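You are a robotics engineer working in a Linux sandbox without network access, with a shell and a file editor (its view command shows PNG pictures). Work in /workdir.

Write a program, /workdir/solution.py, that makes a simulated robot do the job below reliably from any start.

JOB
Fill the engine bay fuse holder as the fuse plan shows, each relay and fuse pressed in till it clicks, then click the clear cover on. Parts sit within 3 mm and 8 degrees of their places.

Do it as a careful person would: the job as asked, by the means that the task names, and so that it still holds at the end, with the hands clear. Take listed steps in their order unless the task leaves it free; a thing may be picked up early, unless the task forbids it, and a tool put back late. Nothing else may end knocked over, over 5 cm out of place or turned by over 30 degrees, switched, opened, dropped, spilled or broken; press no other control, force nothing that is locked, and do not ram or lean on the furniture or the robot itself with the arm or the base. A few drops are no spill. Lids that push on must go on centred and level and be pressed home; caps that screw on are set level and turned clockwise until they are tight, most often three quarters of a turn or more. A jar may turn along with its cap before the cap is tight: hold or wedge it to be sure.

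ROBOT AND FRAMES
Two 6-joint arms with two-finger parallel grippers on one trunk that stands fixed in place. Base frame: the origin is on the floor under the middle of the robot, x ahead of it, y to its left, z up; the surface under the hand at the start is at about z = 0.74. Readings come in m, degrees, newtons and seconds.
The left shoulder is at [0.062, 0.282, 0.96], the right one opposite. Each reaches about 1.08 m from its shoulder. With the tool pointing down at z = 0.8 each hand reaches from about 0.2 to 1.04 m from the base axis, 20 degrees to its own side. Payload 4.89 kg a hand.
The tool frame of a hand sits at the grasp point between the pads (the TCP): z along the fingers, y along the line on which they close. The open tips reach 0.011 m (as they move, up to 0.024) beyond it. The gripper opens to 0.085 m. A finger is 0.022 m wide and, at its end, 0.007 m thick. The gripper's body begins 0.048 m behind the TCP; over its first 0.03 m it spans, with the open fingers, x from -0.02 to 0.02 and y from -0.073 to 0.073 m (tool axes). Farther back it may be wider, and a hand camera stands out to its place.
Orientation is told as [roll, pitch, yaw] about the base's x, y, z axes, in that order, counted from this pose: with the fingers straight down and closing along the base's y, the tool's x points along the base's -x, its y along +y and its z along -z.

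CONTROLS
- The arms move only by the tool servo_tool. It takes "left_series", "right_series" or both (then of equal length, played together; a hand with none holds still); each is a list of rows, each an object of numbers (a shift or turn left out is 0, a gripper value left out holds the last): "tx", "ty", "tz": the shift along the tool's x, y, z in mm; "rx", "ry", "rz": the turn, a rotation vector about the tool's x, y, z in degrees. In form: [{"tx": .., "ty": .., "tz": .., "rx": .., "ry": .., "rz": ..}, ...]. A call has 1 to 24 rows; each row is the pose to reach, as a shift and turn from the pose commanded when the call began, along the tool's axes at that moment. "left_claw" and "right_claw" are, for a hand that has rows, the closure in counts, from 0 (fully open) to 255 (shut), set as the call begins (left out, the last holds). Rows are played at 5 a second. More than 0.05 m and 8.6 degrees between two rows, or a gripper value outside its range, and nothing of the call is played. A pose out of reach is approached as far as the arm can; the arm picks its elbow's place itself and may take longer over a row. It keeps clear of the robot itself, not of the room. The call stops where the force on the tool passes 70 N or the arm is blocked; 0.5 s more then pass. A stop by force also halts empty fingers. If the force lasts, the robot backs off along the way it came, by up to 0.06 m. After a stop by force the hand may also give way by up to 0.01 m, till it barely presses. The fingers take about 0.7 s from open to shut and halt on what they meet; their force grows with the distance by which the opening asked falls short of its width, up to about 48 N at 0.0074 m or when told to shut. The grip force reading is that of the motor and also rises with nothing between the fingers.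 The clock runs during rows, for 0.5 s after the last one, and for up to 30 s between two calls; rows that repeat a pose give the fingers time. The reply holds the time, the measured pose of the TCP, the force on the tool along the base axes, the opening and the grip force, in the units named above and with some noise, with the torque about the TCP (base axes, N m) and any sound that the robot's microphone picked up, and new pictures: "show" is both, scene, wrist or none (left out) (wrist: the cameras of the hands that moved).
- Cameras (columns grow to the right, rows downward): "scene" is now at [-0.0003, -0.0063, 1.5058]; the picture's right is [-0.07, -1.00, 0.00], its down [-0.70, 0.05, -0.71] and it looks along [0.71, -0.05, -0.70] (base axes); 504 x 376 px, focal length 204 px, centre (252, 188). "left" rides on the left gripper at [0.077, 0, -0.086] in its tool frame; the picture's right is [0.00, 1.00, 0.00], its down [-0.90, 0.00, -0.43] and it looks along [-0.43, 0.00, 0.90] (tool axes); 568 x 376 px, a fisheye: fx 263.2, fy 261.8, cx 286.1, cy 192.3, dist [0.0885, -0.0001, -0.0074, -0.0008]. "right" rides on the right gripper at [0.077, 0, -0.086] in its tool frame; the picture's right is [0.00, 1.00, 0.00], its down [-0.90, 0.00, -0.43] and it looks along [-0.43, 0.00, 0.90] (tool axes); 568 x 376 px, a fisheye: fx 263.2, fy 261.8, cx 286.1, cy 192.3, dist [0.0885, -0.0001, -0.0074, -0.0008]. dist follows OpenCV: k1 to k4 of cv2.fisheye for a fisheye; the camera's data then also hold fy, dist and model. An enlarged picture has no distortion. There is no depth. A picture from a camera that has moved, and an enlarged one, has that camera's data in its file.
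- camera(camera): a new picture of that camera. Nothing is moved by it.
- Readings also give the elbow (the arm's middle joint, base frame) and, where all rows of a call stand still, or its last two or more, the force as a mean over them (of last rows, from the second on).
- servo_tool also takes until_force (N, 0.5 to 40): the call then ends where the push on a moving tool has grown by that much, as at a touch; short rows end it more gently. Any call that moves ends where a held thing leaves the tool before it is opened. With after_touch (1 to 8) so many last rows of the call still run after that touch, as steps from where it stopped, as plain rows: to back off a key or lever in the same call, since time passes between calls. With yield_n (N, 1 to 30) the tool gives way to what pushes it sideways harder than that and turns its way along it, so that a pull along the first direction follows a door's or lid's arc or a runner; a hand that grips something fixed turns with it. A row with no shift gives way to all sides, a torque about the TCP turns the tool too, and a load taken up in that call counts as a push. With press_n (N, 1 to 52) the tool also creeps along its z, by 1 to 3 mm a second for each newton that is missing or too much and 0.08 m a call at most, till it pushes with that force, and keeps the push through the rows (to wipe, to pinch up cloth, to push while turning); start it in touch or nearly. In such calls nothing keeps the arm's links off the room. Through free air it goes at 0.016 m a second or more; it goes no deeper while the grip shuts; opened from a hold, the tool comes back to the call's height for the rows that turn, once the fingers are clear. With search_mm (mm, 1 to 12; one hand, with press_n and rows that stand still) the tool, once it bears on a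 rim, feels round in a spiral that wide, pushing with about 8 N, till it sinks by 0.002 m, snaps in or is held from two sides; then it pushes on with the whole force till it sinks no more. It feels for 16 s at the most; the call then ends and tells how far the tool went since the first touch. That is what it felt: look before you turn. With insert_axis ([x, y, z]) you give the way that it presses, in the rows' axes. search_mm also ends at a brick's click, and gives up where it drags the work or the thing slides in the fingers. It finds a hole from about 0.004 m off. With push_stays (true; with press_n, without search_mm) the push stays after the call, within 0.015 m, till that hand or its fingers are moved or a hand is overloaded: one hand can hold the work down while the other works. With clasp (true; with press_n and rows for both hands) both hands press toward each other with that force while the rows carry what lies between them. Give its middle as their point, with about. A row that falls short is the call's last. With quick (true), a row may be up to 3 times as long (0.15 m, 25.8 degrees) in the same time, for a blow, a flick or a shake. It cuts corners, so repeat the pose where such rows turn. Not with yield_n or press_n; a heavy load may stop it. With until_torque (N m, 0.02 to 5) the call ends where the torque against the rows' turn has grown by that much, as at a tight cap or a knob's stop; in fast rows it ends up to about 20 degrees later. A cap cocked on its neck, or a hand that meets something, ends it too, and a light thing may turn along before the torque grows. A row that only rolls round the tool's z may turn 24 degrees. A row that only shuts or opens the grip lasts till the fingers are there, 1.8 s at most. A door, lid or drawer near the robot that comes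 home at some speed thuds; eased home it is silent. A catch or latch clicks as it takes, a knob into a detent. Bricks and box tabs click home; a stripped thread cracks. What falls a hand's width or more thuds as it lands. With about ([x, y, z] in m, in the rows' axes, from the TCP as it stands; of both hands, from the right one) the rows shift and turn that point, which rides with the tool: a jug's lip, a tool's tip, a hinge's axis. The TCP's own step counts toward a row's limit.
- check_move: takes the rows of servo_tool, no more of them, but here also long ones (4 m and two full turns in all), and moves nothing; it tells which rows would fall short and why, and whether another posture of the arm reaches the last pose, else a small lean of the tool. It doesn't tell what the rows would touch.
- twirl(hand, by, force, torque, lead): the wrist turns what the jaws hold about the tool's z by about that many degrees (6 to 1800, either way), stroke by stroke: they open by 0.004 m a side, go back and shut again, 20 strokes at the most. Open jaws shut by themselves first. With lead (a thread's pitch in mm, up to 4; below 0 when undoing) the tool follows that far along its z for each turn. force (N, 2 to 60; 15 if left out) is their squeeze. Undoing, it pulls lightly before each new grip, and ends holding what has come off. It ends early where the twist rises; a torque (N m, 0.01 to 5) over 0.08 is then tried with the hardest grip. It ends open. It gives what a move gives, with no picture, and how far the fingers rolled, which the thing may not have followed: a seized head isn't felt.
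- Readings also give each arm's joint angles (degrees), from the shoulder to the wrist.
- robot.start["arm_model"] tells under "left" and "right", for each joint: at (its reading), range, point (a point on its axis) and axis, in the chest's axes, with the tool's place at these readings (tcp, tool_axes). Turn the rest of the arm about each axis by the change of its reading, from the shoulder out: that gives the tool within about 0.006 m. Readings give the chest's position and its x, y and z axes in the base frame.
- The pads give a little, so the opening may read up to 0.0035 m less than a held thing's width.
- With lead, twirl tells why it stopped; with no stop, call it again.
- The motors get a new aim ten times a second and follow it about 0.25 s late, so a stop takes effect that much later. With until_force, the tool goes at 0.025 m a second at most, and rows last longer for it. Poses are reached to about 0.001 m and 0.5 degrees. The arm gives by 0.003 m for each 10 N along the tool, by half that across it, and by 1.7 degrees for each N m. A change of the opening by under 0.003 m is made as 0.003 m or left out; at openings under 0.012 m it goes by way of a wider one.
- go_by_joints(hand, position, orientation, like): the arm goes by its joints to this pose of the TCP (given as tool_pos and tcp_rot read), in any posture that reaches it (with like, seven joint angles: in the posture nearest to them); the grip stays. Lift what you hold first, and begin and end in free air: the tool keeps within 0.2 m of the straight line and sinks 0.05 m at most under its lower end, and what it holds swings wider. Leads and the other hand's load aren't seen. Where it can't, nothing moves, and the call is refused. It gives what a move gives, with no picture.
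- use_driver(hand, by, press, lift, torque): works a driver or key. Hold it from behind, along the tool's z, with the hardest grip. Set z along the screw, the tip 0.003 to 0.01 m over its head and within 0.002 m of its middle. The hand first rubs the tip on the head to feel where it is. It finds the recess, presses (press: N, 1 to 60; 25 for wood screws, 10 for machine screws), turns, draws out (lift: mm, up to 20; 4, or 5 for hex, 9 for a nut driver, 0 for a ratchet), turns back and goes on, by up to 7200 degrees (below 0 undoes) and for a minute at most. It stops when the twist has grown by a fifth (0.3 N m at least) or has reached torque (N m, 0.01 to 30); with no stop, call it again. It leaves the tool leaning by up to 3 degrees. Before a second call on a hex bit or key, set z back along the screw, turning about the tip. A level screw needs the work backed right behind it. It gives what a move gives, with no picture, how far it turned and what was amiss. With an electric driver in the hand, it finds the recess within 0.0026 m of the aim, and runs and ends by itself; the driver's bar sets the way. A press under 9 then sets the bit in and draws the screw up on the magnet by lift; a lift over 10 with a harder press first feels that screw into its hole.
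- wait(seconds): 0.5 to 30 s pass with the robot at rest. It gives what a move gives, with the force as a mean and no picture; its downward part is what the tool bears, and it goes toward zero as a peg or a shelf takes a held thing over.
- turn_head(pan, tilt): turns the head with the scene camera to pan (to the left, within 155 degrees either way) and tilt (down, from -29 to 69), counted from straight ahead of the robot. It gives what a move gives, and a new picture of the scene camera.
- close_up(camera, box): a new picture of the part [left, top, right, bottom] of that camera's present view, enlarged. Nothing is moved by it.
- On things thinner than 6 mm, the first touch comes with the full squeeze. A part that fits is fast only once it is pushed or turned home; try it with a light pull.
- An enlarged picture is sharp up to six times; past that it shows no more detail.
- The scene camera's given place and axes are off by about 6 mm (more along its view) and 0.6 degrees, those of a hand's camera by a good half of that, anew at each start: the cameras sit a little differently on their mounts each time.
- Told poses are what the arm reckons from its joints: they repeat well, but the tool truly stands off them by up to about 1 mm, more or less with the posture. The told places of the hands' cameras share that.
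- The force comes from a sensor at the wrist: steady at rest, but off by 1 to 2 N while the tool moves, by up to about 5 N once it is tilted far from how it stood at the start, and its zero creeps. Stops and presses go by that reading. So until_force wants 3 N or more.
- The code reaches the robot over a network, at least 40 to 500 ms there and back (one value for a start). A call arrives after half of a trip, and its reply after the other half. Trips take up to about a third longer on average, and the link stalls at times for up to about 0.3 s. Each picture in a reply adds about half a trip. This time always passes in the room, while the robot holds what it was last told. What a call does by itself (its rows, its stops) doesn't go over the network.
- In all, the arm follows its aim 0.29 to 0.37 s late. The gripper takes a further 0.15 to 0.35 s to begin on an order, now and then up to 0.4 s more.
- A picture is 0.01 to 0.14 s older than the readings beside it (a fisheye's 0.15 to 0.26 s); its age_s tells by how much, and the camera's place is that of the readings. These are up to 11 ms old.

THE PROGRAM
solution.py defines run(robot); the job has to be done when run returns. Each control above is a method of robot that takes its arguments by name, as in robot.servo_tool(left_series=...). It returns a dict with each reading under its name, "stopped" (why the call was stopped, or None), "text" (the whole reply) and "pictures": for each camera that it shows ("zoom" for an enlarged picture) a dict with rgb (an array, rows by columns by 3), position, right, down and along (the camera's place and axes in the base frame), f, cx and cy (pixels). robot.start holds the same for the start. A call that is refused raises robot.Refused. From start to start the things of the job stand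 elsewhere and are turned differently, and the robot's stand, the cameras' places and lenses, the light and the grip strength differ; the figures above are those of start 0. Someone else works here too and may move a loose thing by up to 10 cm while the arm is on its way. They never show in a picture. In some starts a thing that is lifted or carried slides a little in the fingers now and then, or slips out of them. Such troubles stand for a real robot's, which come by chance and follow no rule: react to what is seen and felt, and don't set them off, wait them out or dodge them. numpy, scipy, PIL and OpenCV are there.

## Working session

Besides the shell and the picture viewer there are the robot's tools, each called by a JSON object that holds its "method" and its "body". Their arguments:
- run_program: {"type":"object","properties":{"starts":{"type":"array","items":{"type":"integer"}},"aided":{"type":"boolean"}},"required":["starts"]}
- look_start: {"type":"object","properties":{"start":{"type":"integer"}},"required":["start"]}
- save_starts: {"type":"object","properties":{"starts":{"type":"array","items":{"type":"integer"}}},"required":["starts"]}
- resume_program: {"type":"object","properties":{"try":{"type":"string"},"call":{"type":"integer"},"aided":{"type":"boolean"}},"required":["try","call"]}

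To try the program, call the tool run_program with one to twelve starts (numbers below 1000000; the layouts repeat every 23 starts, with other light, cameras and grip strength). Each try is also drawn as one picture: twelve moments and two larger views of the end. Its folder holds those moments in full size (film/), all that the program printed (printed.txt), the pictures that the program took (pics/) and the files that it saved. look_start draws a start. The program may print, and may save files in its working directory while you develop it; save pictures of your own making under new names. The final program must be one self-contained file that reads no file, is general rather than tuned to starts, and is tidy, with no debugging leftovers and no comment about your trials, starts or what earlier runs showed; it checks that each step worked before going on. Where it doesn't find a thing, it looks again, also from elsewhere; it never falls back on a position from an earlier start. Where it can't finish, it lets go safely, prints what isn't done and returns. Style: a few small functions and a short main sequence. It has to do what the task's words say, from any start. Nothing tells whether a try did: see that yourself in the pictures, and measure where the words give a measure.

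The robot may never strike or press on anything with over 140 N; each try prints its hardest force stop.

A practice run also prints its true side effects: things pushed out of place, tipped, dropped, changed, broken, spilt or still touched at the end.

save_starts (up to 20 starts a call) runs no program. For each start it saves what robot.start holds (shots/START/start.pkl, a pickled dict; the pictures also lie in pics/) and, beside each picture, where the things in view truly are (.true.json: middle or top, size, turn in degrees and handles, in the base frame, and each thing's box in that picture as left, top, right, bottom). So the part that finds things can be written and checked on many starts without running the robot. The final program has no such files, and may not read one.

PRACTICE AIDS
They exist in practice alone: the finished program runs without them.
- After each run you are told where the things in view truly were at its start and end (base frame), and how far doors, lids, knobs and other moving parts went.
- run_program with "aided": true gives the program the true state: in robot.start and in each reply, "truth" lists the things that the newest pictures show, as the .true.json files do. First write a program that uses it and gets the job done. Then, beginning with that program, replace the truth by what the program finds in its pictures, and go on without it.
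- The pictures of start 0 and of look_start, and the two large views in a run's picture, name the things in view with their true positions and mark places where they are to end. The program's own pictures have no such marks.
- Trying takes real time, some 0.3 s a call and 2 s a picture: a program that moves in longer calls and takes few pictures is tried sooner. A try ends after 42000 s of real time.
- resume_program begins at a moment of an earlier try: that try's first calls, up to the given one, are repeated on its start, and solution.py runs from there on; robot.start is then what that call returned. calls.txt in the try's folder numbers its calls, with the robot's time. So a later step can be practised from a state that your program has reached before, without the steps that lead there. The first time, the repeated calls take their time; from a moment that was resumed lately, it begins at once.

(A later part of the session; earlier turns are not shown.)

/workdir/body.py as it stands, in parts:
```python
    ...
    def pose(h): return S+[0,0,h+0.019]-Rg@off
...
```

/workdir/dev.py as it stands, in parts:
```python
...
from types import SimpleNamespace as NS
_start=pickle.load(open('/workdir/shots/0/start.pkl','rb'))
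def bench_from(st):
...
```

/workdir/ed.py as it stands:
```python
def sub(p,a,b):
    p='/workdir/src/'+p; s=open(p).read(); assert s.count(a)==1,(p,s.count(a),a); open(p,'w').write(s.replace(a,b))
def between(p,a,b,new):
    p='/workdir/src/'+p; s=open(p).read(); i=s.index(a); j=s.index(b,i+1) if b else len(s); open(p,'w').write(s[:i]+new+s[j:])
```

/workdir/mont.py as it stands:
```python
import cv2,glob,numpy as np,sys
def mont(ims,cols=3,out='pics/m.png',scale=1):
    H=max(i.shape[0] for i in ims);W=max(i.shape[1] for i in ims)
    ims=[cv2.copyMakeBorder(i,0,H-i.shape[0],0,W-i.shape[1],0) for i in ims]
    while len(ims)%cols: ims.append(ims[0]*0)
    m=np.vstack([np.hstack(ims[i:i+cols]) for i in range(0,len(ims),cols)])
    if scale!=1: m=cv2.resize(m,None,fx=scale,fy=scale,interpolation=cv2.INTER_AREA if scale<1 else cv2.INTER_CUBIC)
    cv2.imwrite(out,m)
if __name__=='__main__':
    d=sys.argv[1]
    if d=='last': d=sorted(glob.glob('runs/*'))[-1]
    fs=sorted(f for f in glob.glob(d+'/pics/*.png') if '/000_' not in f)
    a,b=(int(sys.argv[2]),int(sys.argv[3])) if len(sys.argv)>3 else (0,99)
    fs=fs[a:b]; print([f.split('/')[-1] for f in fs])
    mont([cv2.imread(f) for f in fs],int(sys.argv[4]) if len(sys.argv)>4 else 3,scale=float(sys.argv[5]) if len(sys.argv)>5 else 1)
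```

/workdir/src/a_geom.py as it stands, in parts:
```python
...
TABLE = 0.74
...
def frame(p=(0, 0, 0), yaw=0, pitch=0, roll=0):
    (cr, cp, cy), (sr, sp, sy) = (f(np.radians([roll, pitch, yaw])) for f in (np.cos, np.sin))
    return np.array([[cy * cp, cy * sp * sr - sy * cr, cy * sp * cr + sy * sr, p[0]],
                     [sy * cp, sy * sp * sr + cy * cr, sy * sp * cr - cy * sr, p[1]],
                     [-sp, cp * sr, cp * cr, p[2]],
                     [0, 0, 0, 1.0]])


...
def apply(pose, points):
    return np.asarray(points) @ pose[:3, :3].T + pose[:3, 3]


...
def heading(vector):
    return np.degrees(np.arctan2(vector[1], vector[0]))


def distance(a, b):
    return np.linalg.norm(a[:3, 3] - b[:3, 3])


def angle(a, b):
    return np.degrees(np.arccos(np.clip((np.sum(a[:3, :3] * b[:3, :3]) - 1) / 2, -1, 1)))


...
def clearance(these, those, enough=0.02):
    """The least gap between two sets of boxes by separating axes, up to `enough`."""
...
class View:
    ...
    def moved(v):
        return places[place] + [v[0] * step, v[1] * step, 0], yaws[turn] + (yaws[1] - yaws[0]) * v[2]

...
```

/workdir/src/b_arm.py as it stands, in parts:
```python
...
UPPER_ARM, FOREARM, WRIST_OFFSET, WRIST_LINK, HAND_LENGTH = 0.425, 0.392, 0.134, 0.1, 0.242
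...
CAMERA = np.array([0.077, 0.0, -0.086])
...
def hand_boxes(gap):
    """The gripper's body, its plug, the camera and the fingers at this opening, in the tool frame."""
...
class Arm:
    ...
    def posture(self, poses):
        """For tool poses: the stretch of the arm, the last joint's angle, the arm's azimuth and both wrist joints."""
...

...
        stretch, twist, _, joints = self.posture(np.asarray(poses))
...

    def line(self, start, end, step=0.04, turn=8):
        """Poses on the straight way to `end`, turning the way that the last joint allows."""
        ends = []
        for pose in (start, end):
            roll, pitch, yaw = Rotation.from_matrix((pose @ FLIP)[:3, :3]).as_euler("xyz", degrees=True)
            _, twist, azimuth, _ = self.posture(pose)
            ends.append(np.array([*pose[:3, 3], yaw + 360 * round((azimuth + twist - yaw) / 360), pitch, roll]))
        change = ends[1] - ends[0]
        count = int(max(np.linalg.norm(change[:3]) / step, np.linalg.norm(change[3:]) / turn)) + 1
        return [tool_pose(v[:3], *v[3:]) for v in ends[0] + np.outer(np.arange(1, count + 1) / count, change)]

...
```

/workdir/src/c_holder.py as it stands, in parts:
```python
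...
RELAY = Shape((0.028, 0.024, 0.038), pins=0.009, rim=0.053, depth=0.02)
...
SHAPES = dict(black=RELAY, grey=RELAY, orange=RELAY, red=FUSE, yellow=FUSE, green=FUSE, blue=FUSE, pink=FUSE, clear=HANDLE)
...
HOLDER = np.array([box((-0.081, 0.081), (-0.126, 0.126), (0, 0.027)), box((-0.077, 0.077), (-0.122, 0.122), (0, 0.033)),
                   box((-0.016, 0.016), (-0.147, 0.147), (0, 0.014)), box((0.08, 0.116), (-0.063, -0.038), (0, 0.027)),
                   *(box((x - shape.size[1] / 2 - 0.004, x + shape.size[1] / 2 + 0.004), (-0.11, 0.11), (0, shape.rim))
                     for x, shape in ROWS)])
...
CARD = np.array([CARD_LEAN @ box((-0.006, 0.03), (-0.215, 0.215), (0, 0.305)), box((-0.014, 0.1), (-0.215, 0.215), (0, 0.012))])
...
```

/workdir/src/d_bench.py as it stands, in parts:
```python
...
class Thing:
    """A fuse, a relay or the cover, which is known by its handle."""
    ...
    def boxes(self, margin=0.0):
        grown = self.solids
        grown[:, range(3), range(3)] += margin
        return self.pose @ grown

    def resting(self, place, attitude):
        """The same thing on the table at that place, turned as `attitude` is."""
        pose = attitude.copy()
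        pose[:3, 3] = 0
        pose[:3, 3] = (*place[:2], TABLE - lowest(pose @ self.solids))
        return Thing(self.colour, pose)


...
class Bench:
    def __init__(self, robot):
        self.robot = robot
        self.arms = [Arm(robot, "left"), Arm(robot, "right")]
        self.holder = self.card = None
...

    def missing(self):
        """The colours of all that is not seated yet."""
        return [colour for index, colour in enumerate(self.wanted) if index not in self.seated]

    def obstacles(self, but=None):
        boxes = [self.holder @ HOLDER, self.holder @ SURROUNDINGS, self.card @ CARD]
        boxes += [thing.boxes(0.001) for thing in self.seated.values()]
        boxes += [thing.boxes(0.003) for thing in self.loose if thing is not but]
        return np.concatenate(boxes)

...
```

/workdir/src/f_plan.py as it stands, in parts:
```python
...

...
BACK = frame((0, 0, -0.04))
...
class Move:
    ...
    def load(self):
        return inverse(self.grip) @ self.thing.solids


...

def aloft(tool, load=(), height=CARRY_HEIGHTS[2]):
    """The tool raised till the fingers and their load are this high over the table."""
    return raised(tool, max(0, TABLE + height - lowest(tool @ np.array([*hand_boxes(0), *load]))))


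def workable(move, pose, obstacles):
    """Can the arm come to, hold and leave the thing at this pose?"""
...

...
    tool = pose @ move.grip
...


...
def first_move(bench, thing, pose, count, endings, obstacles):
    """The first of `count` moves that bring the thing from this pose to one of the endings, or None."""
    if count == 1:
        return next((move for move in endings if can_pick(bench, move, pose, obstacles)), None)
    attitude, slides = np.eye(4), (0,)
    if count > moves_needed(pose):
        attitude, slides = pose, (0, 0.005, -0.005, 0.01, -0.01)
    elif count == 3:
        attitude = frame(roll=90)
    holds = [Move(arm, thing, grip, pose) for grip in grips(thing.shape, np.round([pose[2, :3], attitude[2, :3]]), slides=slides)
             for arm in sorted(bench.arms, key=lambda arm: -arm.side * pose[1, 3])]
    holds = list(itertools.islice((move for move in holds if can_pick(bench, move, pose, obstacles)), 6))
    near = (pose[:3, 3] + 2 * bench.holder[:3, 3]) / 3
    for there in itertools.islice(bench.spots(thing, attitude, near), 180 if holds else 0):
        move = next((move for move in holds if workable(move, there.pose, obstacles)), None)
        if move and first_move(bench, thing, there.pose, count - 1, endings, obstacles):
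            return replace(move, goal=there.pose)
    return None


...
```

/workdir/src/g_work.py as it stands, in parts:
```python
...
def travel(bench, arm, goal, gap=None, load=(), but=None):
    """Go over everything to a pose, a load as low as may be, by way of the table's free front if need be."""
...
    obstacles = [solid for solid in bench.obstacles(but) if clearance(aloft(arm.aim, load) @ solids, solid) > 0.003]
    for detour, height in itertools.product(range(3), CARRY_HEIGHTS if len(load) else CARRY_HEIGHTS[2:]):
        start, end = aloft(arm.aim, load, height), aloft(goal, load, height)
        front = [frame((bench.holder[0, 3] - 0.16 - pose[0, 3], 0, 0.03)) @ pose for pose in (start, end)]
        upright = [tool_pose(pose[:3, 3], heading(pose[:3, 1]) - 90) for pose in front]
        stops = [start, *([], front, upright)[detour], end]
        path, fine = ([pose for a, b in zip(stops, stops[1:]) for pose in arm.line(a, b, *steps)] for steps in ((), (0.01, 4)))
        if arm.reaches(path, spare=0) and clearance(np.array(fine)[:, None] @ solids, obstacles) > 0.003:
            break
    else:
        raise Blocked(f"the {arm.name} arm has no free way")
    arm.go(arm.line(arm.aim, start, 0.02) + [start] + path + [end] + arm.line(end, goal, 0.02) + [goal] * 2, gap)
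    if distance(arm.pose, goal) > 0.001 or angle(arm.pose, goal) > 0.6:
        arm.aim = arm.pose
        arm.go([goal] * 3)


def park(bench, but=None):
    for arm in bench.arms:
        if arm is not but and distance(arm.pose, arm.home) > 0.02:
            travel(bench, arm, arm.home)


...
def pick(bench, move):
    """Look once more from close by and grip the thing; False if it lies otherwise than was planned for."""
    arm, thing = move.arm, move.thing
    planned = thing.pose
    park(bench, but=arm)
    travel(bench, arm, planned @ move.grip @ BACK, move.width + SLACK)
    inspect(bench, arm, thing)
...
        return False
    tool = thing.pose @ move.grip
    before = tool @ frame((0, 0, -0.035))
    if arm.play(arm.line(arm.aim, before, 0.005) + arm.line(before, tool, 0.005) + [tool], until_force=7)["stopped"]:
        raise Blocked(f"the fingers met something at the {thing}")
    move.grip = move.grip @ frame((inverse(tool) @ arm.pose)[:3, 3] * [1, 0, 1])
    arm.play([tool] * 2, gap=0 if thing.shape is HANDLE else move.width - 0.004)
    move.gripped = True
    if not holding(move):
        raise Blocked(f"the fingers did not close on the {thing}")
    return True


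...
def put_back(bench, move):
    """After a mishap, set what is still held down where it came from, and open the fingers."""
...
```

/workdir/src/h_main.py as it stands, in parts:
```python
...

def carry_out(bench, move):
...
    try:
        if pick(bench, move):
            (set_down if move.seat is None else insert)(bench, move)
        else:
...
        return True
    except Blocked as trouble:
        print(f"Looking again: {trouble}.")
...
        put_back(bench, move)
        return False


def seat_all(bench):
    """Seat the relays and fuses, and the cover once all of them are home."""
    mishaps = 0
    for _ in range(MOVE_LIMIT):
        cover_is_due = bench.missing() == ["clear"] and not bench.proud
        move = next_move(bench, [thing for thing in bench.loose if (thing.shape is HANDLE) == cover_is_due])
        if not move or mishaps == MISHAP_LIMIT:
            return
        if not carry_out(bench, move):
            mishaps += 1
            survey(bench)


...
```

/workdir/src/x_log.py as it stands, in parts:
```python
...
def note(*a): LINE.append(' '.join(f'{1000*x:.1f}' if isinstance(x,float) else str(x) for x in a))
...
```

```bash
cd /workdir; python - <<'EOF'
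import pickle
s=pickle.load(open('shots/0/start.pkl','rb')); m=s['arm_model']['left']
print([j['range'] for j in (m['joints'] if 'joints' in m else [v for v in m.values() if isinstance(v,dict)])] if isinstance(m,dict) else m)
from ed import *
sub('b_arm.py','STRETCH_LIMIT, TWIST_LIMIT = 0.810, 170','STRETCH_LIMIT, TWIST_LIMIT = 0.814, 176')
between('b_arm.py','    def reaches','    def line','''    def reaches(self, poses, spare=0.005):
        """Are all these tool poses within reach, with some to spare?"""
        stretch, twist, _, joints = self.posture(np.asarray(poses))
        return bool(np.all((stretch < STRETCH_LIMIT - spare) & (stretch > 0.32 + spare) & (np.abs(twist) < TWIST_LIMIT - 1000 * spare))
                    and joints[..., 2].min() > TABLE + 0.1 + 2 * spare)

''')
sub('f_plan.py','SLACK, CARRY_HEIGHTS = 0.01, (0.045, 0.062, 0.088)','SLACK, CARRY_HEIGHTS = 0.01, (0.045, 0.062, 0.088, 0.115)')
sub('f_plan.py','height=CARRY_HEIGHTS[-1]','height=CARRY_HEIGHTS[2]')
sub('f_plan.py','''def can_pick(move, pose, obstacles):
    sight = apply(pose @ move.grip @ BACK, CAMERA) - pose[:3, 3]
    return sight[2] > 0.62 * np.linalg.norm(sight) and workable(move, pose, obstacles)''','''def can_pick(bench, move, pose, obstacles):
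    """Is the grip workable, with a view from above, and not one that has failed there before?"""
    tool = pose @ move.grip
    sight = apply(tool @ BACK, CAMERA) - pose[:3, 3]
    failed = any(distance(tool, other) < 0.003 and angle(tool, other) < 5 for other in bench.failed)
    return sight[2] > 0.62 * np.linalg.norm(sight) and not failed and workable(move, pose, obstacles)''')
sub('f_plan.py','if can_pick(move, pose, obstacles)), None)','if can_pick(bench, move, pose, obstacles)), None)')
sub('f_plan.py','if can_pick(move, pose, obstacles)), 6)','if can_pick(bench, move, pose, obstacles)), 6)')
sub('d_bench.py','self.wanted, self.seated, self.loose, self.proud = [], {}, [], []','self.wanted, self.seated, self.loose, self.proud, self.failed = [], {}, [], [], []')
sub('g_work.py','''    solids = np.array([*hand_boxes(gap or arm.gap), *load])
''','''    arm.aim, solids = arm.pose, np.array([*hand_boxes(gap or arm.gap), *load])
''')
sub('g_work.py','CARRY_HEIGHTS if len(load) else CARRY_HEIGHTS[-1:]','CARRY_HEIGHTS if len(load) else CARRY_HEIGHTS[2:]')
sub('g_work.py','if arm.reaches(path) and','if arm.reaches(path, spare=0) and')
sub('g_work.py','''    if distance(thing.pose, planned) > 0.004 or angle(thing.pose, planned) > 8:
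        return False
''','''    if distance(thing.pose, planned) > 0.004 or angle(thing.pose, planned) > 8 or not workable(move, thing.pose, bench.obstacles(thing)):
        return False
''')
between('h_main.py','def carry_out','def seat_all','''def carry_out(bench, move):
    """Make the move; False after a mishap, when the hand is empty again but things may have moved."""
    tool = move.thing.pose @ move.grip
    try:
        if pick(bench, move):
            (set_down if move.seat is None else insert)(bench, move)
        else:
            bench.failed.append(tool)
        return True
    except Blocked as trouble:
        print(f"Looking again: {trouble}.")
        bench.failed.append(tool)
        put_back(bench, move)
        return False


''')
EOF
cat >> src/x_log.py <<'EOF'
@wrap
def _travel(old,bench,arm,goal,*a,**k):
    if distance(arm.aim,arm.pose)>0.002 or angle(arm.aim,arm.pose)>0.7: note('off',distance(arm.aim,arm.pose),f'{angle(arm.aim,arm.pose):.1f}')
    old(bench,arm,goal,*a,**k)
_go=Arm.go
def go(self,poses,gap=None):
    try: _go(self,poses,gap)
    finally:
        if distance(self.pose,poses[-1])>0.004: note('short',self.robot.n,((self.pose-poses[-1])[:3,3]*1000).round(),f'{angle(self.pose,poses[-1]):.1f}',len(poses),'at',self.pose[:3,3].round(3))
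        if distance(self.pose,poses[-1])>0.02: TXT.append('TEXT '+LAST['rep']['text'].replace('\n',' '))
Arm.go=go
EOF
sh build.sh x_log; grep -h "S [0-9]" runs/016_start*/log.txt | wc -l;  grep -h "T [0-9]" runs/016_start*/log.txt | wc -l; cat t_plan.py | head -40
```

```text
[]
38
133
from dev import *
import json
class Fake:
    def __init__(s,n): s.start=pickle.load(open(f'shots/{n}/start.pkl','rb'))
def thing_of(o):
    col=o['name'].split()[0]
    return Thing(col,frame(o['centre'],o['yaw'],0,o['tilt']))
PLAN='black black grey orange grey orange red green blue yellow pink blue green pink red yellow pink green'.split()
def make(n):
    r=Fake(n); b=Bench(r)
    v=View(r.start['pictures']['scene'])
    b.loose=[thing_of(o) for o in json.load(open(f'shots/{n}/pics/000_scene.true.json'))['things']]
    b.holder=frame((0.864,HY[n],TABLE)); b.card=frame((CX[n],HY[n]+0.05,TABLE))
    for a in b.arms: a.holder=b.holder
    b.wanted=PLAN
    return b
HY={0:-0.07,1:0.03}; CX={0:1.009,1:1.05}
if __name__=='__main__':
  for n in (0,1):
    b=make(n); t=time.time(); log=[]
    while b.loose:
        t0=time.time(); m=next_move(b,b.loose)
        if not m: print('stuck',[(x.colour,x.pose[:2,3].round(3)) for x in b.loose]); break
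        tool=m.thing.pose@m.grip
        log.append(f"{m.arm.name[0]}{m.thing.colour[:2]}{'I' if m.seat is not None else 'S' if abs(m.goal[2,2]-m.thing.pose[2,2])<.1 else 'T'}{np.degrees(np.arccos(-tool[2,2])):.0f}({time.time()-t0:.1f})")
        m.thing.pose=m.goal
        if m.seat is not None: b.seated[m.seat]=m.thing; b.loose.remove(m.thing)
    print(n,len(log),round(time.time()-t,1),' '.join(log))
```

```bash
cd /workdir; cat > t_mock.py <<'EOF'
from dev import *
import dev
PLAN='black black grey orange grey orange red green blue yellow pink blue green pink red yellow pink green clear'.split()
def play(self,poses,gap=None,**o):
    for a,b in zip([self.aim]+list(poses),poses): assert distance(a,b)<0.05 and angle(a,b)<8.6,(distance(a,b),angle(a,b))
    self.pose=self.aim=poses[-1]
    if gap is not None: self.gap=max(gap,CUR[0].width) if CUR else gap
    if 'press_n' in o: return dict(stopped=None,text='snap')
    return dict(stopped=None,text='')
Arm.play=play; CUR=[]
def layout(seed):
    rng=np.random.default_rng(seed); b=Bench(NS(start=dev._start)); hy=rng.choice([-0.07,0.03,0.08])
    b.holder=frame((0.864,hy,TABLE)); b.wanted=PLAN
    while True:
        b.card=frame((rng.uniform(1.0,1.1),hy+rng.uniform(-0.12,0.12),TABLE),rng.uniform(-20,20))
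        if clearance(b.card@CARD,b.holder@HOLDER)>0.01: break
    for a in b.arms: a.holder=b.holder; a.pose=a.aim=a.home
    for c in PLAN[::-1][:1]+PLAN[:-1]:
        for _ in range(5000):
            if c=='clear': p=(rng.uniform(0.8,1.0),hy-rng.uniform(0.2,0.45)); att=frame()
            elif SHAPES[c] is RELAY: p=(rng.uniform(0.61,0.87),hy-rng.uniform(-0.05,0.52)); att=frame(roll=90)
            else: p=(rng.uniform(0.63,1.05),hy+rng.uniform(-0.1,0.52)); att=frame(roll=90)
            t=Thing(c,None).resting(p,frame(yaw=rng.uniform(-180,180))@att)
            if clearance(t.boxes(),np.concatenate([b.holder@HOLDER,b.card@CARD]))>0.006 and (not b.loose or clearance(t.boxes(),np.concatenate([u.boxes() for u in b.loose]))>0.015): break
        b.loose.append(t)
    return b,rng
def fake_inspect(bench,arm,thing):
    if RNG[0].random()<0.7: return
    p=thing.pose[:3,3]; thing.pose=frame(p+[*RNG[0].normal(0,0.0007,2),0],RNG[0].normal(0,1))@frame(-p)@thing.pose
dev.inspect=fake_inspect; dev.survey=lambda b:None; RNG=[]
old=dev.carry_out; N=[0]
def co(b,m): CUR[:]=[m]; N[0]+=1; r=old(b,m); CUR[:]=[]; return r
dev.carry_out=co
if __name__=='__main__':
  for seed in range(int(sys.argv[1]),int(sys.argv[2])):
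    b,rng=layout(seed); RNG[:]=[rng]; N[0]=0; t=time.time()
    try: seat_all(b); park(b)
    except Blocked as e: print('STOP',e)
    print(seed,N[0],round(time.time()-t),'ok' if not b.missing() else ('STUCK',b.holder[1,3],[(u.colour,u.pose[:2,3].round(3).tolist(),round(heading(u.pose[:,0]))) for u in b.loose]),flush=True)
EOF
timeout 500 python t_mock.py 0 3; (nohup python t_mock.py 3 120 > /tmp/mock.txt 2>&1 &)
```

```text
0 43 6 ok
1 43 6 ok
2 43 7 ok
```

{"method": "run_program", "body": {"starts": [0,4,6,7,8,9,10,11,24,28], "aided": true}}

```text
start 0: the program ran to its end; ended at 1888 s after 687 calls; force stops 0; side effects: none; picture: runs/017_start0/film.png
truly, at the start (base frame, m): black cube relay middle [0.743, -0.325, 0.752], turned -41.0 degrees; black cube relay middle [0.754, -0.16, 0.752], turned 2.0 degrees; grey cube relay middle [0.671, -0.433, 0.752], turned -88.0 degrees; orange cube relay middle [0.641, -0.027, 0.752], turned -174.0 degrees; grey cube relay middle [0.652, -0.152, 0.752], turned -108.0 degrees; orange cube relay middle [0.768, -0.226, 0.752], turned 41.0 degrees; red cartridge fuse middle [0.784, 0.343, 0.748], turned -170.0 degrees; green cartridge fuse middle [0.935, 0.14, 0.748], turned 133.0 degrees; blue cartridge fuse middle [0.791, 0.213, 0.748], turned 37.0 degrees; yellow cartridge fuse middle [0.738, 0.263, 0.748], turned -13.0 degrees; pink cartridge fuse middle [0.797, 0.073, 0.748], turned 152.0 degrees; blue cartridge fuse middle [0.715, -0.075, 0.748], turned 16.0 degrees; green cartridge fuse middle [0.667, 0.197, 0.748], turned 37.0 degrees; pink cartridge fuse middle [0.67, 0.064, 0.748], turned 8.0 degrees; red cartridge fuse middle [0.68, 0.39, 0.748], turned -120.0 degrees;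 yellow cartridge fuse middle [0.99, 0.291, 0.748], turned 68.0 degrees
truly, at the end (base frame, m): black cube relay middle [0.912, -0.015, 0.792], turned -90.0 degrees; black cube relay middle [0.912, 0.021, 0.792], turned -90.0 degrees; grey cube relay middle [0.912, -0.051, 0.792], turned -90.0 degrees; orange cube relay middle [0.912, -0.161, 0.792], turned -90.0 degrees; grey cube relay middle [0.912, -0.125, 0.792], turned -90.0 degrees; orange cube relay middle [0.912, -0.089, 0.792], turned -90.0 degrees; red cartridge fuse middle [0.862, 0.021, 0.79], turned -90.0 degrees; green cartridge fuse middle [0.862, -0.015, 0.79], turned -90.0 degrees; blue cartridge fuse middle [0.862, -0.161, 0.79], turned -90.0 degrees; yellow cartridge fuse middle [0.862, -0.088, 0.79], turned -90.0 degrees; pink cartridge fuse middle [0.818, -0.015, 0.79], turned -89.0 degrees; blue cartridge fuse middle [0.862, -0.052, 0.79], turned -90.0 degrees; green cartridge fuse middle [0.818, 0.021, 0.79], turned -90.0 degrees; pink cartridge fuse middle [0.862, -0.125, 0.791], turned -90.0 degrees; red cartridge fuse middle [0.818, -0.052, 0.79], turned -90.0 degrees; yellow cartridge fuse middle [0.818, -0.088, 0.79], turned -90.0 degrees
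Looking again: the blue fuse is not where it was.
Looking again: the right arm was held up: stopped in row 17 (right hand): the held thing left the tool; the commanded pose is now the measured one.
Looking again: the red fuse has left the fingers.
Not done: the green fuse is not in its place; the clear cover is not in its place.
64 lines 3 mishaps 3 slips

start 4: the program ran to its end; ended at 1507 s after 527 calls; force stops 0; side effects: none; picture: runs/017_start4/film.png
truly, at the start (base frame, m): black cube relay middle [0.695, -0.575, 0.752], turned 162.0 degrees; black cube relay middle [0.627, -0.354, 0.752], turned 142.0 degrees; grey cube relay middle [0.732, -0.324, 0.752], turned -15.0 degrees; orange cube relay middle [0.808, -0.25, 0.752], turned 111.0 degrees; grey cube relay middle [0.717, -0.165, 0.752], turned 179.0 degrees; orange cube relay middle [0.704, -0.409, 0.752], turned -129.0 degrees; red cartridge fuse middle [0.965, 0.1, 0.748], turned 49.0 degrees; green cartridge fuse middle [0.673, -0.05, 0.748], turned 66.0 degrees; blue cartridge fuse middle [0.768, 0.118, 0.748], turned 27.0 degrees; yellow cartridge fuse middle [0.913, 0.08, 0.748], turned 133.0 degrees; pink cartridge fuse middle [0.701, 0.027, 0.748], turned -59.0 degrees; blue cartridge fuse middle [0.764, 0.05, 0.748], turned -99.0 degrees; green cartridge fuse middle [0.736, -0.077, 0.748], turned -71.0 degrees; pink cartridge fuse middle [0.9, 0.151, 0.748], turned -69.0 degrees; red cartridge fuse middle [0.923, 0.301, 0.748], turned -162.0 degrees; yellow cartridge fuse middle [0.633, -0.002, 0.748], turned 89.0 degrees
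truly, at the end (base frame, m): black cube relay middle [0.912, 0.021, 0.792], turned -90.0 degrees; black cube relay middle [0.912, -0.015, 0.792], turned -90.0 degrees; grey cube relay middle [0.912, -0.052, 0.792], turned -90.0 degrees; orange cube relay middle [0.912, -0.088, 0.792], turned -90.0 degrees; grey cube relay middle [0.912, -0.124, 0.792], turned -90.0 degrees; orange cube relay middle [0.912, -0.161, 0.792], turned -90.0 degrees; red cartridge fuse middle [0.818, -0.052, 0.79], turned -90.0 degrees; green cartridge fuse middle [0.862, -0.015, 0.79], turned -90.0 degrees; blue cartridge fuse middle [0.862, -0.052, 0.79], turned -90.0 degrees; yellow cartridge fuse middle [0.913, 0.08, 0.748], turned 133.0 degrees; pink cartridge fuse middle [0.862, -0.125, 0.79], turned -90.0 degrees; blue cartridge fuse middle [0.862, -0.161, 0.79], turned -90.0 degrees; green cartridge fuse middle [0.818, -0.161, 0.79], turned -90.0 degrees; pink cartridge fuse middle [0.818, -0.015, 0.79], turned -90.0 degrees; red cartridge fuse middle [0.862, 0.021, 0.79], turned -90.0 degrees; yellow cartridge fuse middle [0.862, -0.088, 0.79], turned -90.0 degrees
Not done: the yellow fuse is not in its place; the clear cover is not in its place.
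51 lines 0 mishaps 0 slips

start 6: the program ran to its end; ended at 1379 s after 516 calls; force stops 0; side effects: none; picture: runs/017_start6/film.png
truly, at the start (base frame, m): black cube relay middle [0.929, -0.173, 0.752], turned -99.0 degrees; black cube relay middle [0.756, -0.15, 0.752], turned -156.0 degrees; grey cube relay middle [0.696, -0.048, 0.752], turned -179.0 degrees; orange cube relay middle [0.752, -0.03, 0.752], turned -178.0 degrees; grey cube relay middle [0.68, -0.227, 0.752], turned 36.0 degrees; orange cube relay middle [0.747, -0.454, 0.752], turned 108.0 degrees; red cartridge fuse middle [0.753, 0.352, 0.748], turned 105.0 degrees; green cartridge fuse middle [0.919, 0.196, 0.748], turned -148.0 degrees; blue cartridge fuse middle [0.717, 0.059, 0.748], turned -28.0 degrees; yellow cartridge fuse middle [0.744, 0.43, 0.748], turned -35.0 degrees; pink cartridge fuse middle [0.681, 0.287, 0.748], turned -165.0 degrees; blue cartridge fuse middle [0.805, 0.384, 0.748], turned 147.0 degrees; green cartridge fuse middle [0.663, 0.206, 0.748], turned -179.0 degrees; pink cartridge fuse middle [0.842, 0.546, 0.748], turned -21.0 degrees; red cartridge fuse middle [0.905, 0.418, 0.748], turned 42.0 degrees; yellow cartridge fuse middle [0.783, 0.187, 0.748], turned 129.0 degrees
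truly, at the end (base frame, m): black cube relay middle [0.912, 0.085, 0.792], turned -90.0 degrees; black cube relay middle [0.912, 0.121, 0.792], turned -90.0 degrees; grey cube relay middle [0.912, 0.048, 0.792], turned -90.0 degrees; orange cube relay middle [0.912, 0.012, 0.792], turned -90.0 degrees; grey cube relay middle [0.912, -0.025, 0.792], turned -90.0 degrees; orange cube relay middle [0.912, -0.061, 0.792], turned -90.0 degrees; red cartridge fuse middle [0.862, 0.121, 0.79], turned -90.0 degrees; green cartridge fuse middle [0.818, -0.061, 0.79], turned -90.0 degrees; blue cartridge fuse middle [0.862, 0.048, 0.79], turned -90.0 degrees; yellow cartridge fuse middle [0.818, 0.012, 0.79], turned -90.0 degrees; pink cartridge fuse middle [0.818, 0.085, 0.79], turned -89.0 degrees; blue cartridge fuse middle [0.862, -0.061, 0.79], turned -90.0 degrees; green cartridge fuse middle [0.862, 0.085, 0.79], turned -90.0 degrees; pink cartridge fuse middle [0.818, -0.025, 0.79], turned -90.0 degrees; red cartridge fuse middle [0.818, 0.048, 0.79], turned -89.0 degrees; yellow cartridge fuse middle [0.862, 0.012, 0.79], turned -89.0 degrees
The holder is filled and the cover is on.
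47 lines 0 mishaps 0 slips

start 7: the program ran to its end; ended at 1854 s after 621 calls; force stops 1, the hardest at 70 N; side effects: none; picture: runs/017_start7/film.png
truly, at the start (base frame, m): black cube relay middle [0.715, -0.204, 0.752], turned 69.0 degrees; black cube relay middle [0.66, -0.3, 0.752], turned -104.0 degrees; grey cube relay middle [0.851, -0.301, 0.752], turned 88.0 degrees; orange cube relay middle [0.976, -0.195, 0.752], turned 152.0 degrees; grey cube relay middle [0.679, -0.417, 0.752], turned -92.0 degrees; orange cube relay middle [0.738, -0.518, 0.752], turned -30.0 degrees; red cartridge fuse middle [0.633, 0.237, 0.748], turned 8.0 degrees; green cartridge fuse middle [0.76, 0.102, 0.748], turned -146.0 degrees; blue cartridge fuse middle [0.733, 0.37, 0.748], turned -113.0 degrees; yellow cartridge fuse middle [0.734, -0.093, 0.748], turned -64.0 degrees; pink cartridge fuse middle [0.639, 0.166, 0.748], turned 132.0 degrees; blue cartridge fuse middle [0.857, 0.37, 0.748], turned -102.0 degrees; green cartridge fuse middle [0.925, 0.174, 0.748], turned 61.0 degrees; pink cartridge fuse middle [1.029, 0.144, 0.748], turned 23.0 degrees; red cartridge fuse middle [0.833, 0.3, 0.748], turned 37.0 degrees; yellow cartridge fuse middle [0.717, 0.237, 0.748], turned -100.0 degrees
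truly, at the end (base frame, m): black cube relay middle [0.912, -0.015, 0.792], turned -90.0 degrees; black cube relay middle [0.912, 0.021, 0.792], turned -90.0 degrees; grey cube relay middle [0.912, -0.052, 0.792], turned -90.0 degrees; orange cube relay middle [0.912, -0.088, 0.792], turned -90.0 degrees; grey cube relay middle [0.912, -0.125, 0.792], turned -90.0 degrees; orange cube relay middle [0.912, -0.161, 0.792], turned -90.0 degrees; red cartridge fuse middle [0.862, 0.021, 0.79], turned -90.0 degrees; green cartridge fuse middle [0.862, -0.015, 0.79], turned -90.0 degrees; blue cartridge fuse middle [0.862, -0.052, 0.79], turned -90.0 degrees; yellow cartridge fuse middle [0.818, -0.088, 0.79], turned -91.0 degrees; pink cartridge fuse middle [0.818, -0.015, 0.79], turned -90.0 degrees; blue cartridge fuse middle [0.862, -0.161, 0.79], turned -90.0 degrees; green cartridge fuse middle [0.818, 0.021, 0.79], turned -91.0 degrees; pink cartridge fuse middle [0.862, -0.125, 0.79], turned -91.0 degrees; red cartridge fuse middle [0.818, -0.052, 0.79], turned -90.0 degrees; yellow cartridge fuse middle [0.862, -0.088, 0.79], turned -90.0 degrees
Looking again: the green fuse is not where it was.
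The holder is filled and the cover is on.
61 lines 1 mishaps 0 slips

start 8: the program ran to its end; ended at 2518 s after 894 calls; force stops 0; side effects: none; picture: runs/017_start8/film.png
truly, at the start (base frame, m): black cube relay middle [0.77, -0.386, 0.752], turned 3.0 degrees; black cube relay middle [0.951, -0.175, 0.752], turned -98.0 degrees; grey cube relay middle [0.663, -0.245, 0.752], turned 24.0 degrees; orange cube relay middle [0.661, 0.089, 0.752], turned 158.0 degrees; grey cube relay middle [0.753, -0.501, 0.752], turned 98.0 degrees; orange cube relay middle [0.74, -0.121, 0.752], turned 148.0 degrees; red cartridge fuse middle [0.77, 0.017, 0.748], turned -174.0 degrees; green cartridge fuse middle [0.912, 0.439, 0.748], turned 106.0 degrees; blue cartridge fuse middle [0.679, 0.142, 0.748], turned -82.0 degrees; yellow cartridge fuse middle [0.729, -0.032, 0.748], turned 33.0 degrees; pink cartridge fuse middle [0.765, 0.336, 0.748], turned -86.0 degrees; blue cartridge fuse middle [0.825, 0.401, 0.748], turned 24.0 degrees; green cartridge fuse middle [0.672, 0.252, 0.748], turned 172.0 degrees; pink cartridge fuse middle [0.641, 0.426, 0.748], turned -78.0 degrees; red cartridge fuse middle [0.992, 0.204, 0.748], turned -75.0 degrees; yellow cartridge fuse middle [0.833, 0.184, 0.748], turned -35.0 degrees
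truly, at the end (base frame, m): black cube relay middle [0.912, 0.071, 0.793], turned -90.0 degrees; black cube relay middle [0.912, 0.035, 0.792], turned -90.0 degrees; grey cube relay middle [0.912, -0.075, 0.792], turned -90.0 degrees; orange cube relay middle [0.912, -0.111, 0.792], turned -90.0 degrees; grey cube relay middle [0.912, -0.002, 0.792], turned -90.0 degrees; orange cube relay middle [0.912, -0.038, 0.792], turned -90.0 degrees; red cartridge fuse middle [0.818, -0.002, 0.791], turned -90.0 degrees; green cartridge fuse middle [0.818, -0.111, 0.79], turned -90.0 degrees; blue cartridge fuse middle [0.862, -0.002, 0.79], turned -90.0 degrees; yellow cartridge fuse middle [0.818, -0.038, 0.79], turned -90.0 degrees; pink cartridge fuse middle [0.818, -0.075, 0.79], turned -90.0 degrees; blue cartridge fuse middle [0.862, -0.111, 0.79], turned -90.0 degrees; green cartridge fuse middle [0.862, 0.035, 0.79], turned -90.0 degrees; pink cartridge fuse middle [0.818, 0.035, 0.79], turned -90.0 degrees; red cartridge fuse middle [0.862, 0.071, 0.79], turned -90.0 degrees; yellow cartridge fuse middle [0.862, -0.038, 0.79], turned -90.0 degrees
Looking again: the yellow fuse does not enter its seat.
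Looking again: the yellow fuse does not enter its seat.
Looking again: the right arm was held up: stopped in row 12 (right hand): the held thing left the tool; the commanded pose is now the measured one.
Looking again: the right arm was held up: stopped in row 15 (right hand): the held thing left the tool; the commanded pose is now the measured one.
Looking again: the right arm was held up: stopped in row 23 (right hand): the held thing left the tool; the commanded pose is now the measured one.
Looking again: the right arm was held up: stopped in row 6 (right hand): the held thing left the tool; the commanded pose is now the measured one.
Looking again: the left arm was held up: stopped in row 21 (left hand): the held thing left the tool; the commanded pose is now the measured one.
Looking again: the clear cover does not enter its seat.
The holder is filled and the cover is on.
81 lines 8 mishaps 10 slips

start 9: the program ran to its end; ended at 1464 s after 528 calls; force stops 0; side effects: none; picture: runs/017_start9/film.png
truly, at the start (base frame, m): black cube relay middle [0.766, -0.293, 0.752], turned -20.0 degrees; black cube relay middle [0.745, -0.079, 0.752], turned 142.0 degrees; grey cube relay middle [0.714, -0.143, 0.752], turned -94.0 degrees; orange cube relay middle [0.8, -0.359, 0.752], turned -76.0 degrees; grey cube relay middle [0.644, -0.117, 0.752], turned 1.0 degrees; orange cube relay middle [0.678, -0.227, 0.752], turned 110.0 degrees; red cartridge fuse middle [0.728, 0.339, 0.748], turned -27.0 degrees; green cartridge fuse middle [0.826, 0.297, 0.748], turned 20.0 degrees; blue cartridge fuse middle [0.729, 0.042, 0.748], turned 123.0 degrees; yellow cartridge fuse middle [1.005, 0.144, 0.748], turned -119.0 degrees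; pink cartridge fuse middle [0.898, 0.435, 0.748], turned 137.0 degrees; blue cartridge fuse middle [0.67, -0.057, 0.748], turned -14.0 degrees; green cartridge fuse middle [0.646, 0.209, 0.748], turned -80.0 degrees; pink cartridge fuse middle [0.934, 0.377, 0.748], turned -157.0 degrees; red cartridge fuse middle [0.815, 0.2, 0.748], turned 56.0 degrees; yellow cartridge fuse middle [0.774, 0.257, 0.748], turned 74.0 degrees
truly, at the end (base frame, m): black cube relay middle [0.912, -0.016, 0.792], turned -90.0 degrees; black cube relay middle [0.912, 0.021, 0.792], turned -90.0 degrees; grey cube relay middle [0.912, -0.052, 0.792], turned -90.0 degrees; orange cube relay middle [0.912, -0.088, 0.792], turned -90.0 degrees; grey cube relay middle [0.912, -0.125, 0.792], turned -90.0 degrees; orange cube relay middle [0.912, -0.162, 0.792], turned -90.0 degrees; red cartridge fuse middle [0.862, 0.021, 0.79], turned -90.0 degrees; green cartridge fuse middle [0.818, -0.161, 0.79], turned -90.0 degrees; blue cartridge fuse middle [0.862, -0.161, 0.79], turned -91.0 degrees; yellow cartridge fuse middle [0.818, -0.088, 0.79], turned -90.0 degrees; pink cartridge fuse middle [0.862, -0.125, 0.79], turned -91.0 degrees; blue cartridge fuse middle [0.862, -0.052, 0.79], turned -90.0 degrees; green cartridge fuse middle [0.818, 0.021, 0.79], turned -90.0 degrees; pink cartridge fuse middle [0.818, -0.015, 0.79], turned -90.0 degrees; red cartridge fuse middle [0.818, -0.052, 0.79], turned -91.0 degrees; yellow cartridge fuse middle [0.862, -0.088, 0.79], turned -91.0 degrees
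Not done: the pink fuse is not in its place; the clear cover is not in its place.
50 lines 0 mishaps 0 slips

start 10: the program ran to its end; ended at 1667 s after 620 calls; force stops 0; side effects: none; picture: runs/017_start10/film.png
truly, at the start (base frame, m): black cube relay middle [0.655, -0.38, 0.752], turned -62.0 degrees; black cube relay middle [0.811, -0.179, 0.752], turned 92.0 degrees; grey cube relay middle [0.652, -0.475, 0.752], turned 80.0 degrees; orange cube relay middle [0.733, -0.332, 0.752], turned -176.0 degrees; grey cube relay middle [0.658, -0.184, 0.752], turned 62.0 degrees; orange cube relay middle [0.725, -0.109, 0.752], turned -168.0 degrees; red cartridge fuse middle [0.748, 0.369, 0.748], turned -40.0 degrees; green cartridge fuse middle [0.996, 0.223, 0.748], turned -19.0 degrees; blue cartridge fuse middle [0.73, 0.206, 0.748], turned -106.0 degrees; yellow cartridge fuse middle [0.853, 0.205, 0.748], turned -122.0 degrees; pink cartridge fuse middle [0.844, 0.303, 0.748], turned -68.0 degrees; blue cartridge fuse middle [0.874, 0.485, 0.748], turned -83.0 degrees; green cartridge fuse middle [0.666, 0.032, 0.748], turned 39.0 degrees; pink cartridge fuse middle [0.936, 0.485, 0.748], turned 154.0 degrees; red cartridge fuse middle [0.749, -0.038, 0.748], turned 112.0 degrees; yellow cartridge fuse middle [0.735, 0.147, 0.748], turned -166.0 degrees
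truly, at the end (base frame, m): black cube relay middle [0.912, 0.071, 0.792], turned -90.0 degrees; black cube relay middle [0.912, 0.035, 0.792], turned -90.0 degrees; grey cube relay middle [0.912, -0.002, 0.792], turned -90.0 degrees; orange cube relay middle [0.912, -0.038, 0.792], turned -90.0 degrees; grey cube relay middle [0.912, -0.074, 0.792], turned -90.0 degrees; orange cube relay middle [0.912, -0.112, 0.792], turned -90.0 degrees; red cartridge fuse middle [0.862, 0.071, 0.79], turned -90.0 degrees; green cartridge fuse middle [0.818, -0.111, 0.79], turned -90.0 degrees; blue cartridge fuse middle [0.862, -0.002, 0.79], turned -90.0 degrees; yellow cartridge fuse middle [0.862, -0.038, 0.79], turned -90.0 degrees; pink cartridge fuse middle [0.818, -0.075, 0.79], turned -90.0 degrees; blue cartridge fuse middle [0.862, -0.111, 0.79], turned -90.0 degrees; green cartridge fuse middle [0.818, 0.071, 0.79], turned -90.0 degrees; pink cartridge fuse middle [0.862, -0.075, 0.79], turned -90.0 degrees; red cartridge fuse middle [0.818, -0.002, 0.79], turned -91.0 degrees; yellow cartridge fuse middle [0.818, -0.038, 0.79], turned -90.0 degrees
Looking again: the grey relay is not where it was.
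The holder is filled and the cover is on.
60 lines 1 mishaps 0 slips

start 11: the program ran to its end; ended at 2802 s after 1103 calls; force stops 0; side effects: none; picture: runs/017_start11/film.png
truly, at the start (base frame, m): black cube relay middle [0.642, -0.037, 0.752], turned -32.0 degrees; black cube relay middle [0.729, 0.128, 0.752], turned -123.0 degrees; grey cube relay middle [0.757, 0.02, 0.752], turned -175.0 degrees; orange cube relay middle [0.715, -0.13, 0.752], turned 50.0 degrees; grey cube relay middle [0.808, -0.057, 0.752], turned 85.0 degrees; orange cube relay middle [0.725, -0.049, 0.752], turned -163.0 degrees; red cartridge fuse middle [0.791, 0.391, 0.748], turned -80.0 degrees; green cartridge fuse middle [0.795, 0.324, 0.748], turned -133.0 degrees; blue cartridge fuse middle [0.976, 0.32, 0.748], turned 63.0 degrees; yellow cartridge fuse middle [0.657, 0.29, 0.748], turned -15.0 degrees; pink cartridge fuse middle [0.9, 0.465, 0.748], turned 137.0 degrees; blue cartridge fuse middle [0.897, 0.313, 0.748], turned 59.0 degrees; green cartridge fuse middle [0.963, 0.447, 0.748], turned 3.0 degrees; red cartridge fuse middle [0.685, 0.371, 0.748], turned -163.0 degrees; yellow cartridge fuse middle [0.674, 0.468, 0.748], turned 123.0 degrees; pink cartridge fuse middle [0.73, 0.23, 0.748], turned -39.0 degrees
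truly, at the end (base frame, m): black cube relay middle [0.912, 0.185, 0.792], turned -90.0 degrees; black cube relay middle [0.912, 0.221, 0.792], turned -90.0 degrees; grey cube relay middle [0.912, 0.148, 0.792], turned -90.0 degrees; orange cube relay middle [0.912, 0.039, 0.792], turned -90.0 degrees; grey cube relay middle [0.912, 0.075, 0.792], turned -90.0 degrees; orange cube relay middle [0.912, 0.112, 0.792], turned -90.0 degrees; red cartridge fuse middle [0.818, 0.148, 0.79], turned -90.0 degrees; green cartridge fuse middle [0.862, 0.185, 0.79], turned -90.0 degrees; blue cartridge fuse middle [0.862, 0.039, 0.79], turned -90.0 degrees; yellow cartridge fuse middle [0.862, 0.111, 0.79], turned -89.0 degrees; pink cartridge fuse middle [0.818, 0.185, 0.79], turned -90.0 degrees; blue cartridge fuse middle [0.862, 0.148, 0.79], turned -90.0 degrees; green cartridge fuse middle [0.818, 0.221, 0.79], turned -90.0 degrees; pink cartridge fuse middle [0.862, 0.075, 0.79], turned -90.0 degrees; red cartridge fuse middle [0.862, 0.221, 0.79], turned -90.0 degrees; yellow cartridge fuse middle [0.818, 0.112, 0.79], turned -90.0 degrees
Looking again: the left arm was held up: stopped in row 14 (left hand): the held thing left the tool; the commanded pose is now the measured one.
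Looking again: something is in the way of the green fuse.
Looking again: the left arm was held up: stopped in row 13 (left hand): the held thing left the tool; the commanded pose is now the measured one.
Looking again: the left arm was held up: stopped in row 16 (left hand): the held thing left the tool; the commanded pose is now the measured one.
Looking again: the left arm was held up: stopped in row 8 (left hand): the held thing left the tool; the commanded pose is now the measured one.
Looking again: the left arm was held up: stopped in row 13 (left hand): the held thing left the tool; the commanded pose is now the measured one.
Looking again: the pink fuse is not where it was.
Looking again: the pink fuse is not where it was.
Looking again: the pink fuse is not where it was.
Looking again: the green fuse has left the fingers.
Not done: the pink fuse is not in its place; the clear cover is not in its place.
80 lines 10 mishaps 10 slips

start 24: the program ran to its end; ended at 1752 s after 639 calls; force stops 0; side effects: none; picture: runs/017_start24/film.png
truly, at the start (base frame, m): black cube relay middle [0.738, -0.293, 0.752], turned 159.0 degrees; black cube relay middle [0.695, -0.121, 0.752], turned -46.0 degrees; grey cube relay middle [0.648, 0.004, 0.752], turned -130.0 degrees; orange cube relay middle [0.728, -0.201, 0.752], turned -72.0 degrees; grey cube relay middle [0.715, -0.052, 0.752], turned -29.0 degrees; orange cube relay middle [0.72, -0.414, 0.752], turned 4.0 degrees; red cartridge fuse middle [0.76, 0.141, 0.748], turned 128.0 degrees; blue cartridge fuse middle [0.801, 0.222, 0.748], turned -68.0 degrees; yellow cartridge fuse middle [0.86, 0.25, 0.748], turned -170.0 degrees; pink cartridge fuse middle [0.766, 0.419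, 0.748], turned -73.0 degrees; blue cartridge fuse middle [0.795, 0.316, 0.748], turned -37.0 degrees; green cartridge fuse middle [0.709, 0.528, 0.748], turned -114.0 degrees; pink cartridge fuse middle [1.042, 0.23, 0.748], turned 65.0 degrees; red cartridge fuse middle [0.748, 0.058, 0.748], turned 158.0 degrees; yellow cartridge fuse middle [0.674, 0.405, 0.748], turned 151.0 degrees; pink cartridge fuse middle [0.883, 0.393, 0.748], turned 40.0 degrees
truly, at the end (base frame, m): black cube relay middle [0.912, 0.121, 0.792], turned -90.0 degrees; black cube relay middle [0.912, 0.085, 0.792], turned -90.0 degrees; grey cube relay middle [0.912, 0.048, 0.792], turned -90.0 degrees; orange cube relay middle [0.912, -0.062, 0.792], turned -90.0 degrees; grey cube relay middle [0.912, -0.025, 0.792], turned -90.0 degrees; orange cube relay middle [0.912, 0.012, 0.792], turned -90.0 degrees; red cartridge fuse middle [0.818, 0.048, 0.79], turned -90.0 degrees; green cartridge fuse middle [0.818, -0.061, 0.79], turned -90.0 degrees; blue cartridge fuse middle [0.862, -0.061, 0.79], turned -90.0 degrees; yellow cartridge fuse middle [0.818, 0.012, 0.79], turned -90.0 degrees; pink cartridge fuse middle [0.818, 0.085, 0.79], turned -90.0 degrees; blue cartridge fuse middle [0.862, 0.048, 0.79], turned -90.0 degrees; green cartridge fuse middle [0.862, 0.085, 0.79], turned -90.0 degrees; pink cartridge fuse middle [0.862, -0.025, 0.79], turned -91.0 degrees; red cartridge fuse middle [0.862, 0.121, 0.79], turned -90.0 degrees; yellow cartridge fuse middle [0.862, 0.012, 0.79], turned -90.0 degrees
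Looking again: the grey relay is not where it was.
The holder is filled and the cover is on.
60 lines 1 mishaps 0 slips

start 28: the program ran to its end; ended at 844 s after 323 calls; force stops 0; side effects: none; picture: runs/017_start28/film.png
truly, at the start (base frame, m): black cube relay middle [0.676, -0.23, 0.752], turned -129.0 degrees; black cube relay middle [0.705, -0.403, 0.752], turned 96.0 degrees; grey cube relay middle [0.739, -0.198, 0.752], turned 4.0 degrees; orange cube relay middle [0.678, 0.091, 0.752], turned 128.0 degrees; grey cube relay middle [0.857, -0.38, 0.752], turned 11.0 degrees; orange cube relay middle [0.694, -0.034, 0.752], turned 103.0 degrees; red cartridge fuse middle [0.992, 0.242, 0.748], turned 128.0 degrees; green cartridge fuse middle [0.761, 0.402, 0.748], turned 27.0 degrees; blue cartridge fuse middle [0.706, 0.503, 0.748], turned 177.0 degrees; yellow cartridge fuse middle [0.692, 0.342, 0.748], turned 156.0 degrees; pink cartridge fuse middle [0.74, 0.162, 0.748], turned 17.0 degrees; blue cartridge fuse middle [0.741, 0.303, 0.748], turned -9.0 degrees; green cartridge fuse middle [0.695, 0.289, 0.748], turned -108.0 degrees; pink cartridge fuse middle [0.651, 0.014, 0.748], turned -87.0 degrees; red cartridge fuse middle [0.755, 0.007, 0.748], turned -126.0 degrees; yellow cartridge fuse middle [0.656, 0.241, 0.748], turned -31.0 degrees
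truly, at the end (base frame, m): 
Looking again: the black relay is not where it was.
Stopped: the right arm was held up: None.
Not done: the black relay is not in its place; the grey relay is not in its place; the red fuse is not in its place; the pink fuse is not in its place; the blue fuse is not in its place; the pink fuse is not in its place; the red fuse is not in its place; the yellow fuse is not in its place; the pink fuse is not in its place; the clear cover is not in its place.
32 lines 1 mishaps 0 slips
```

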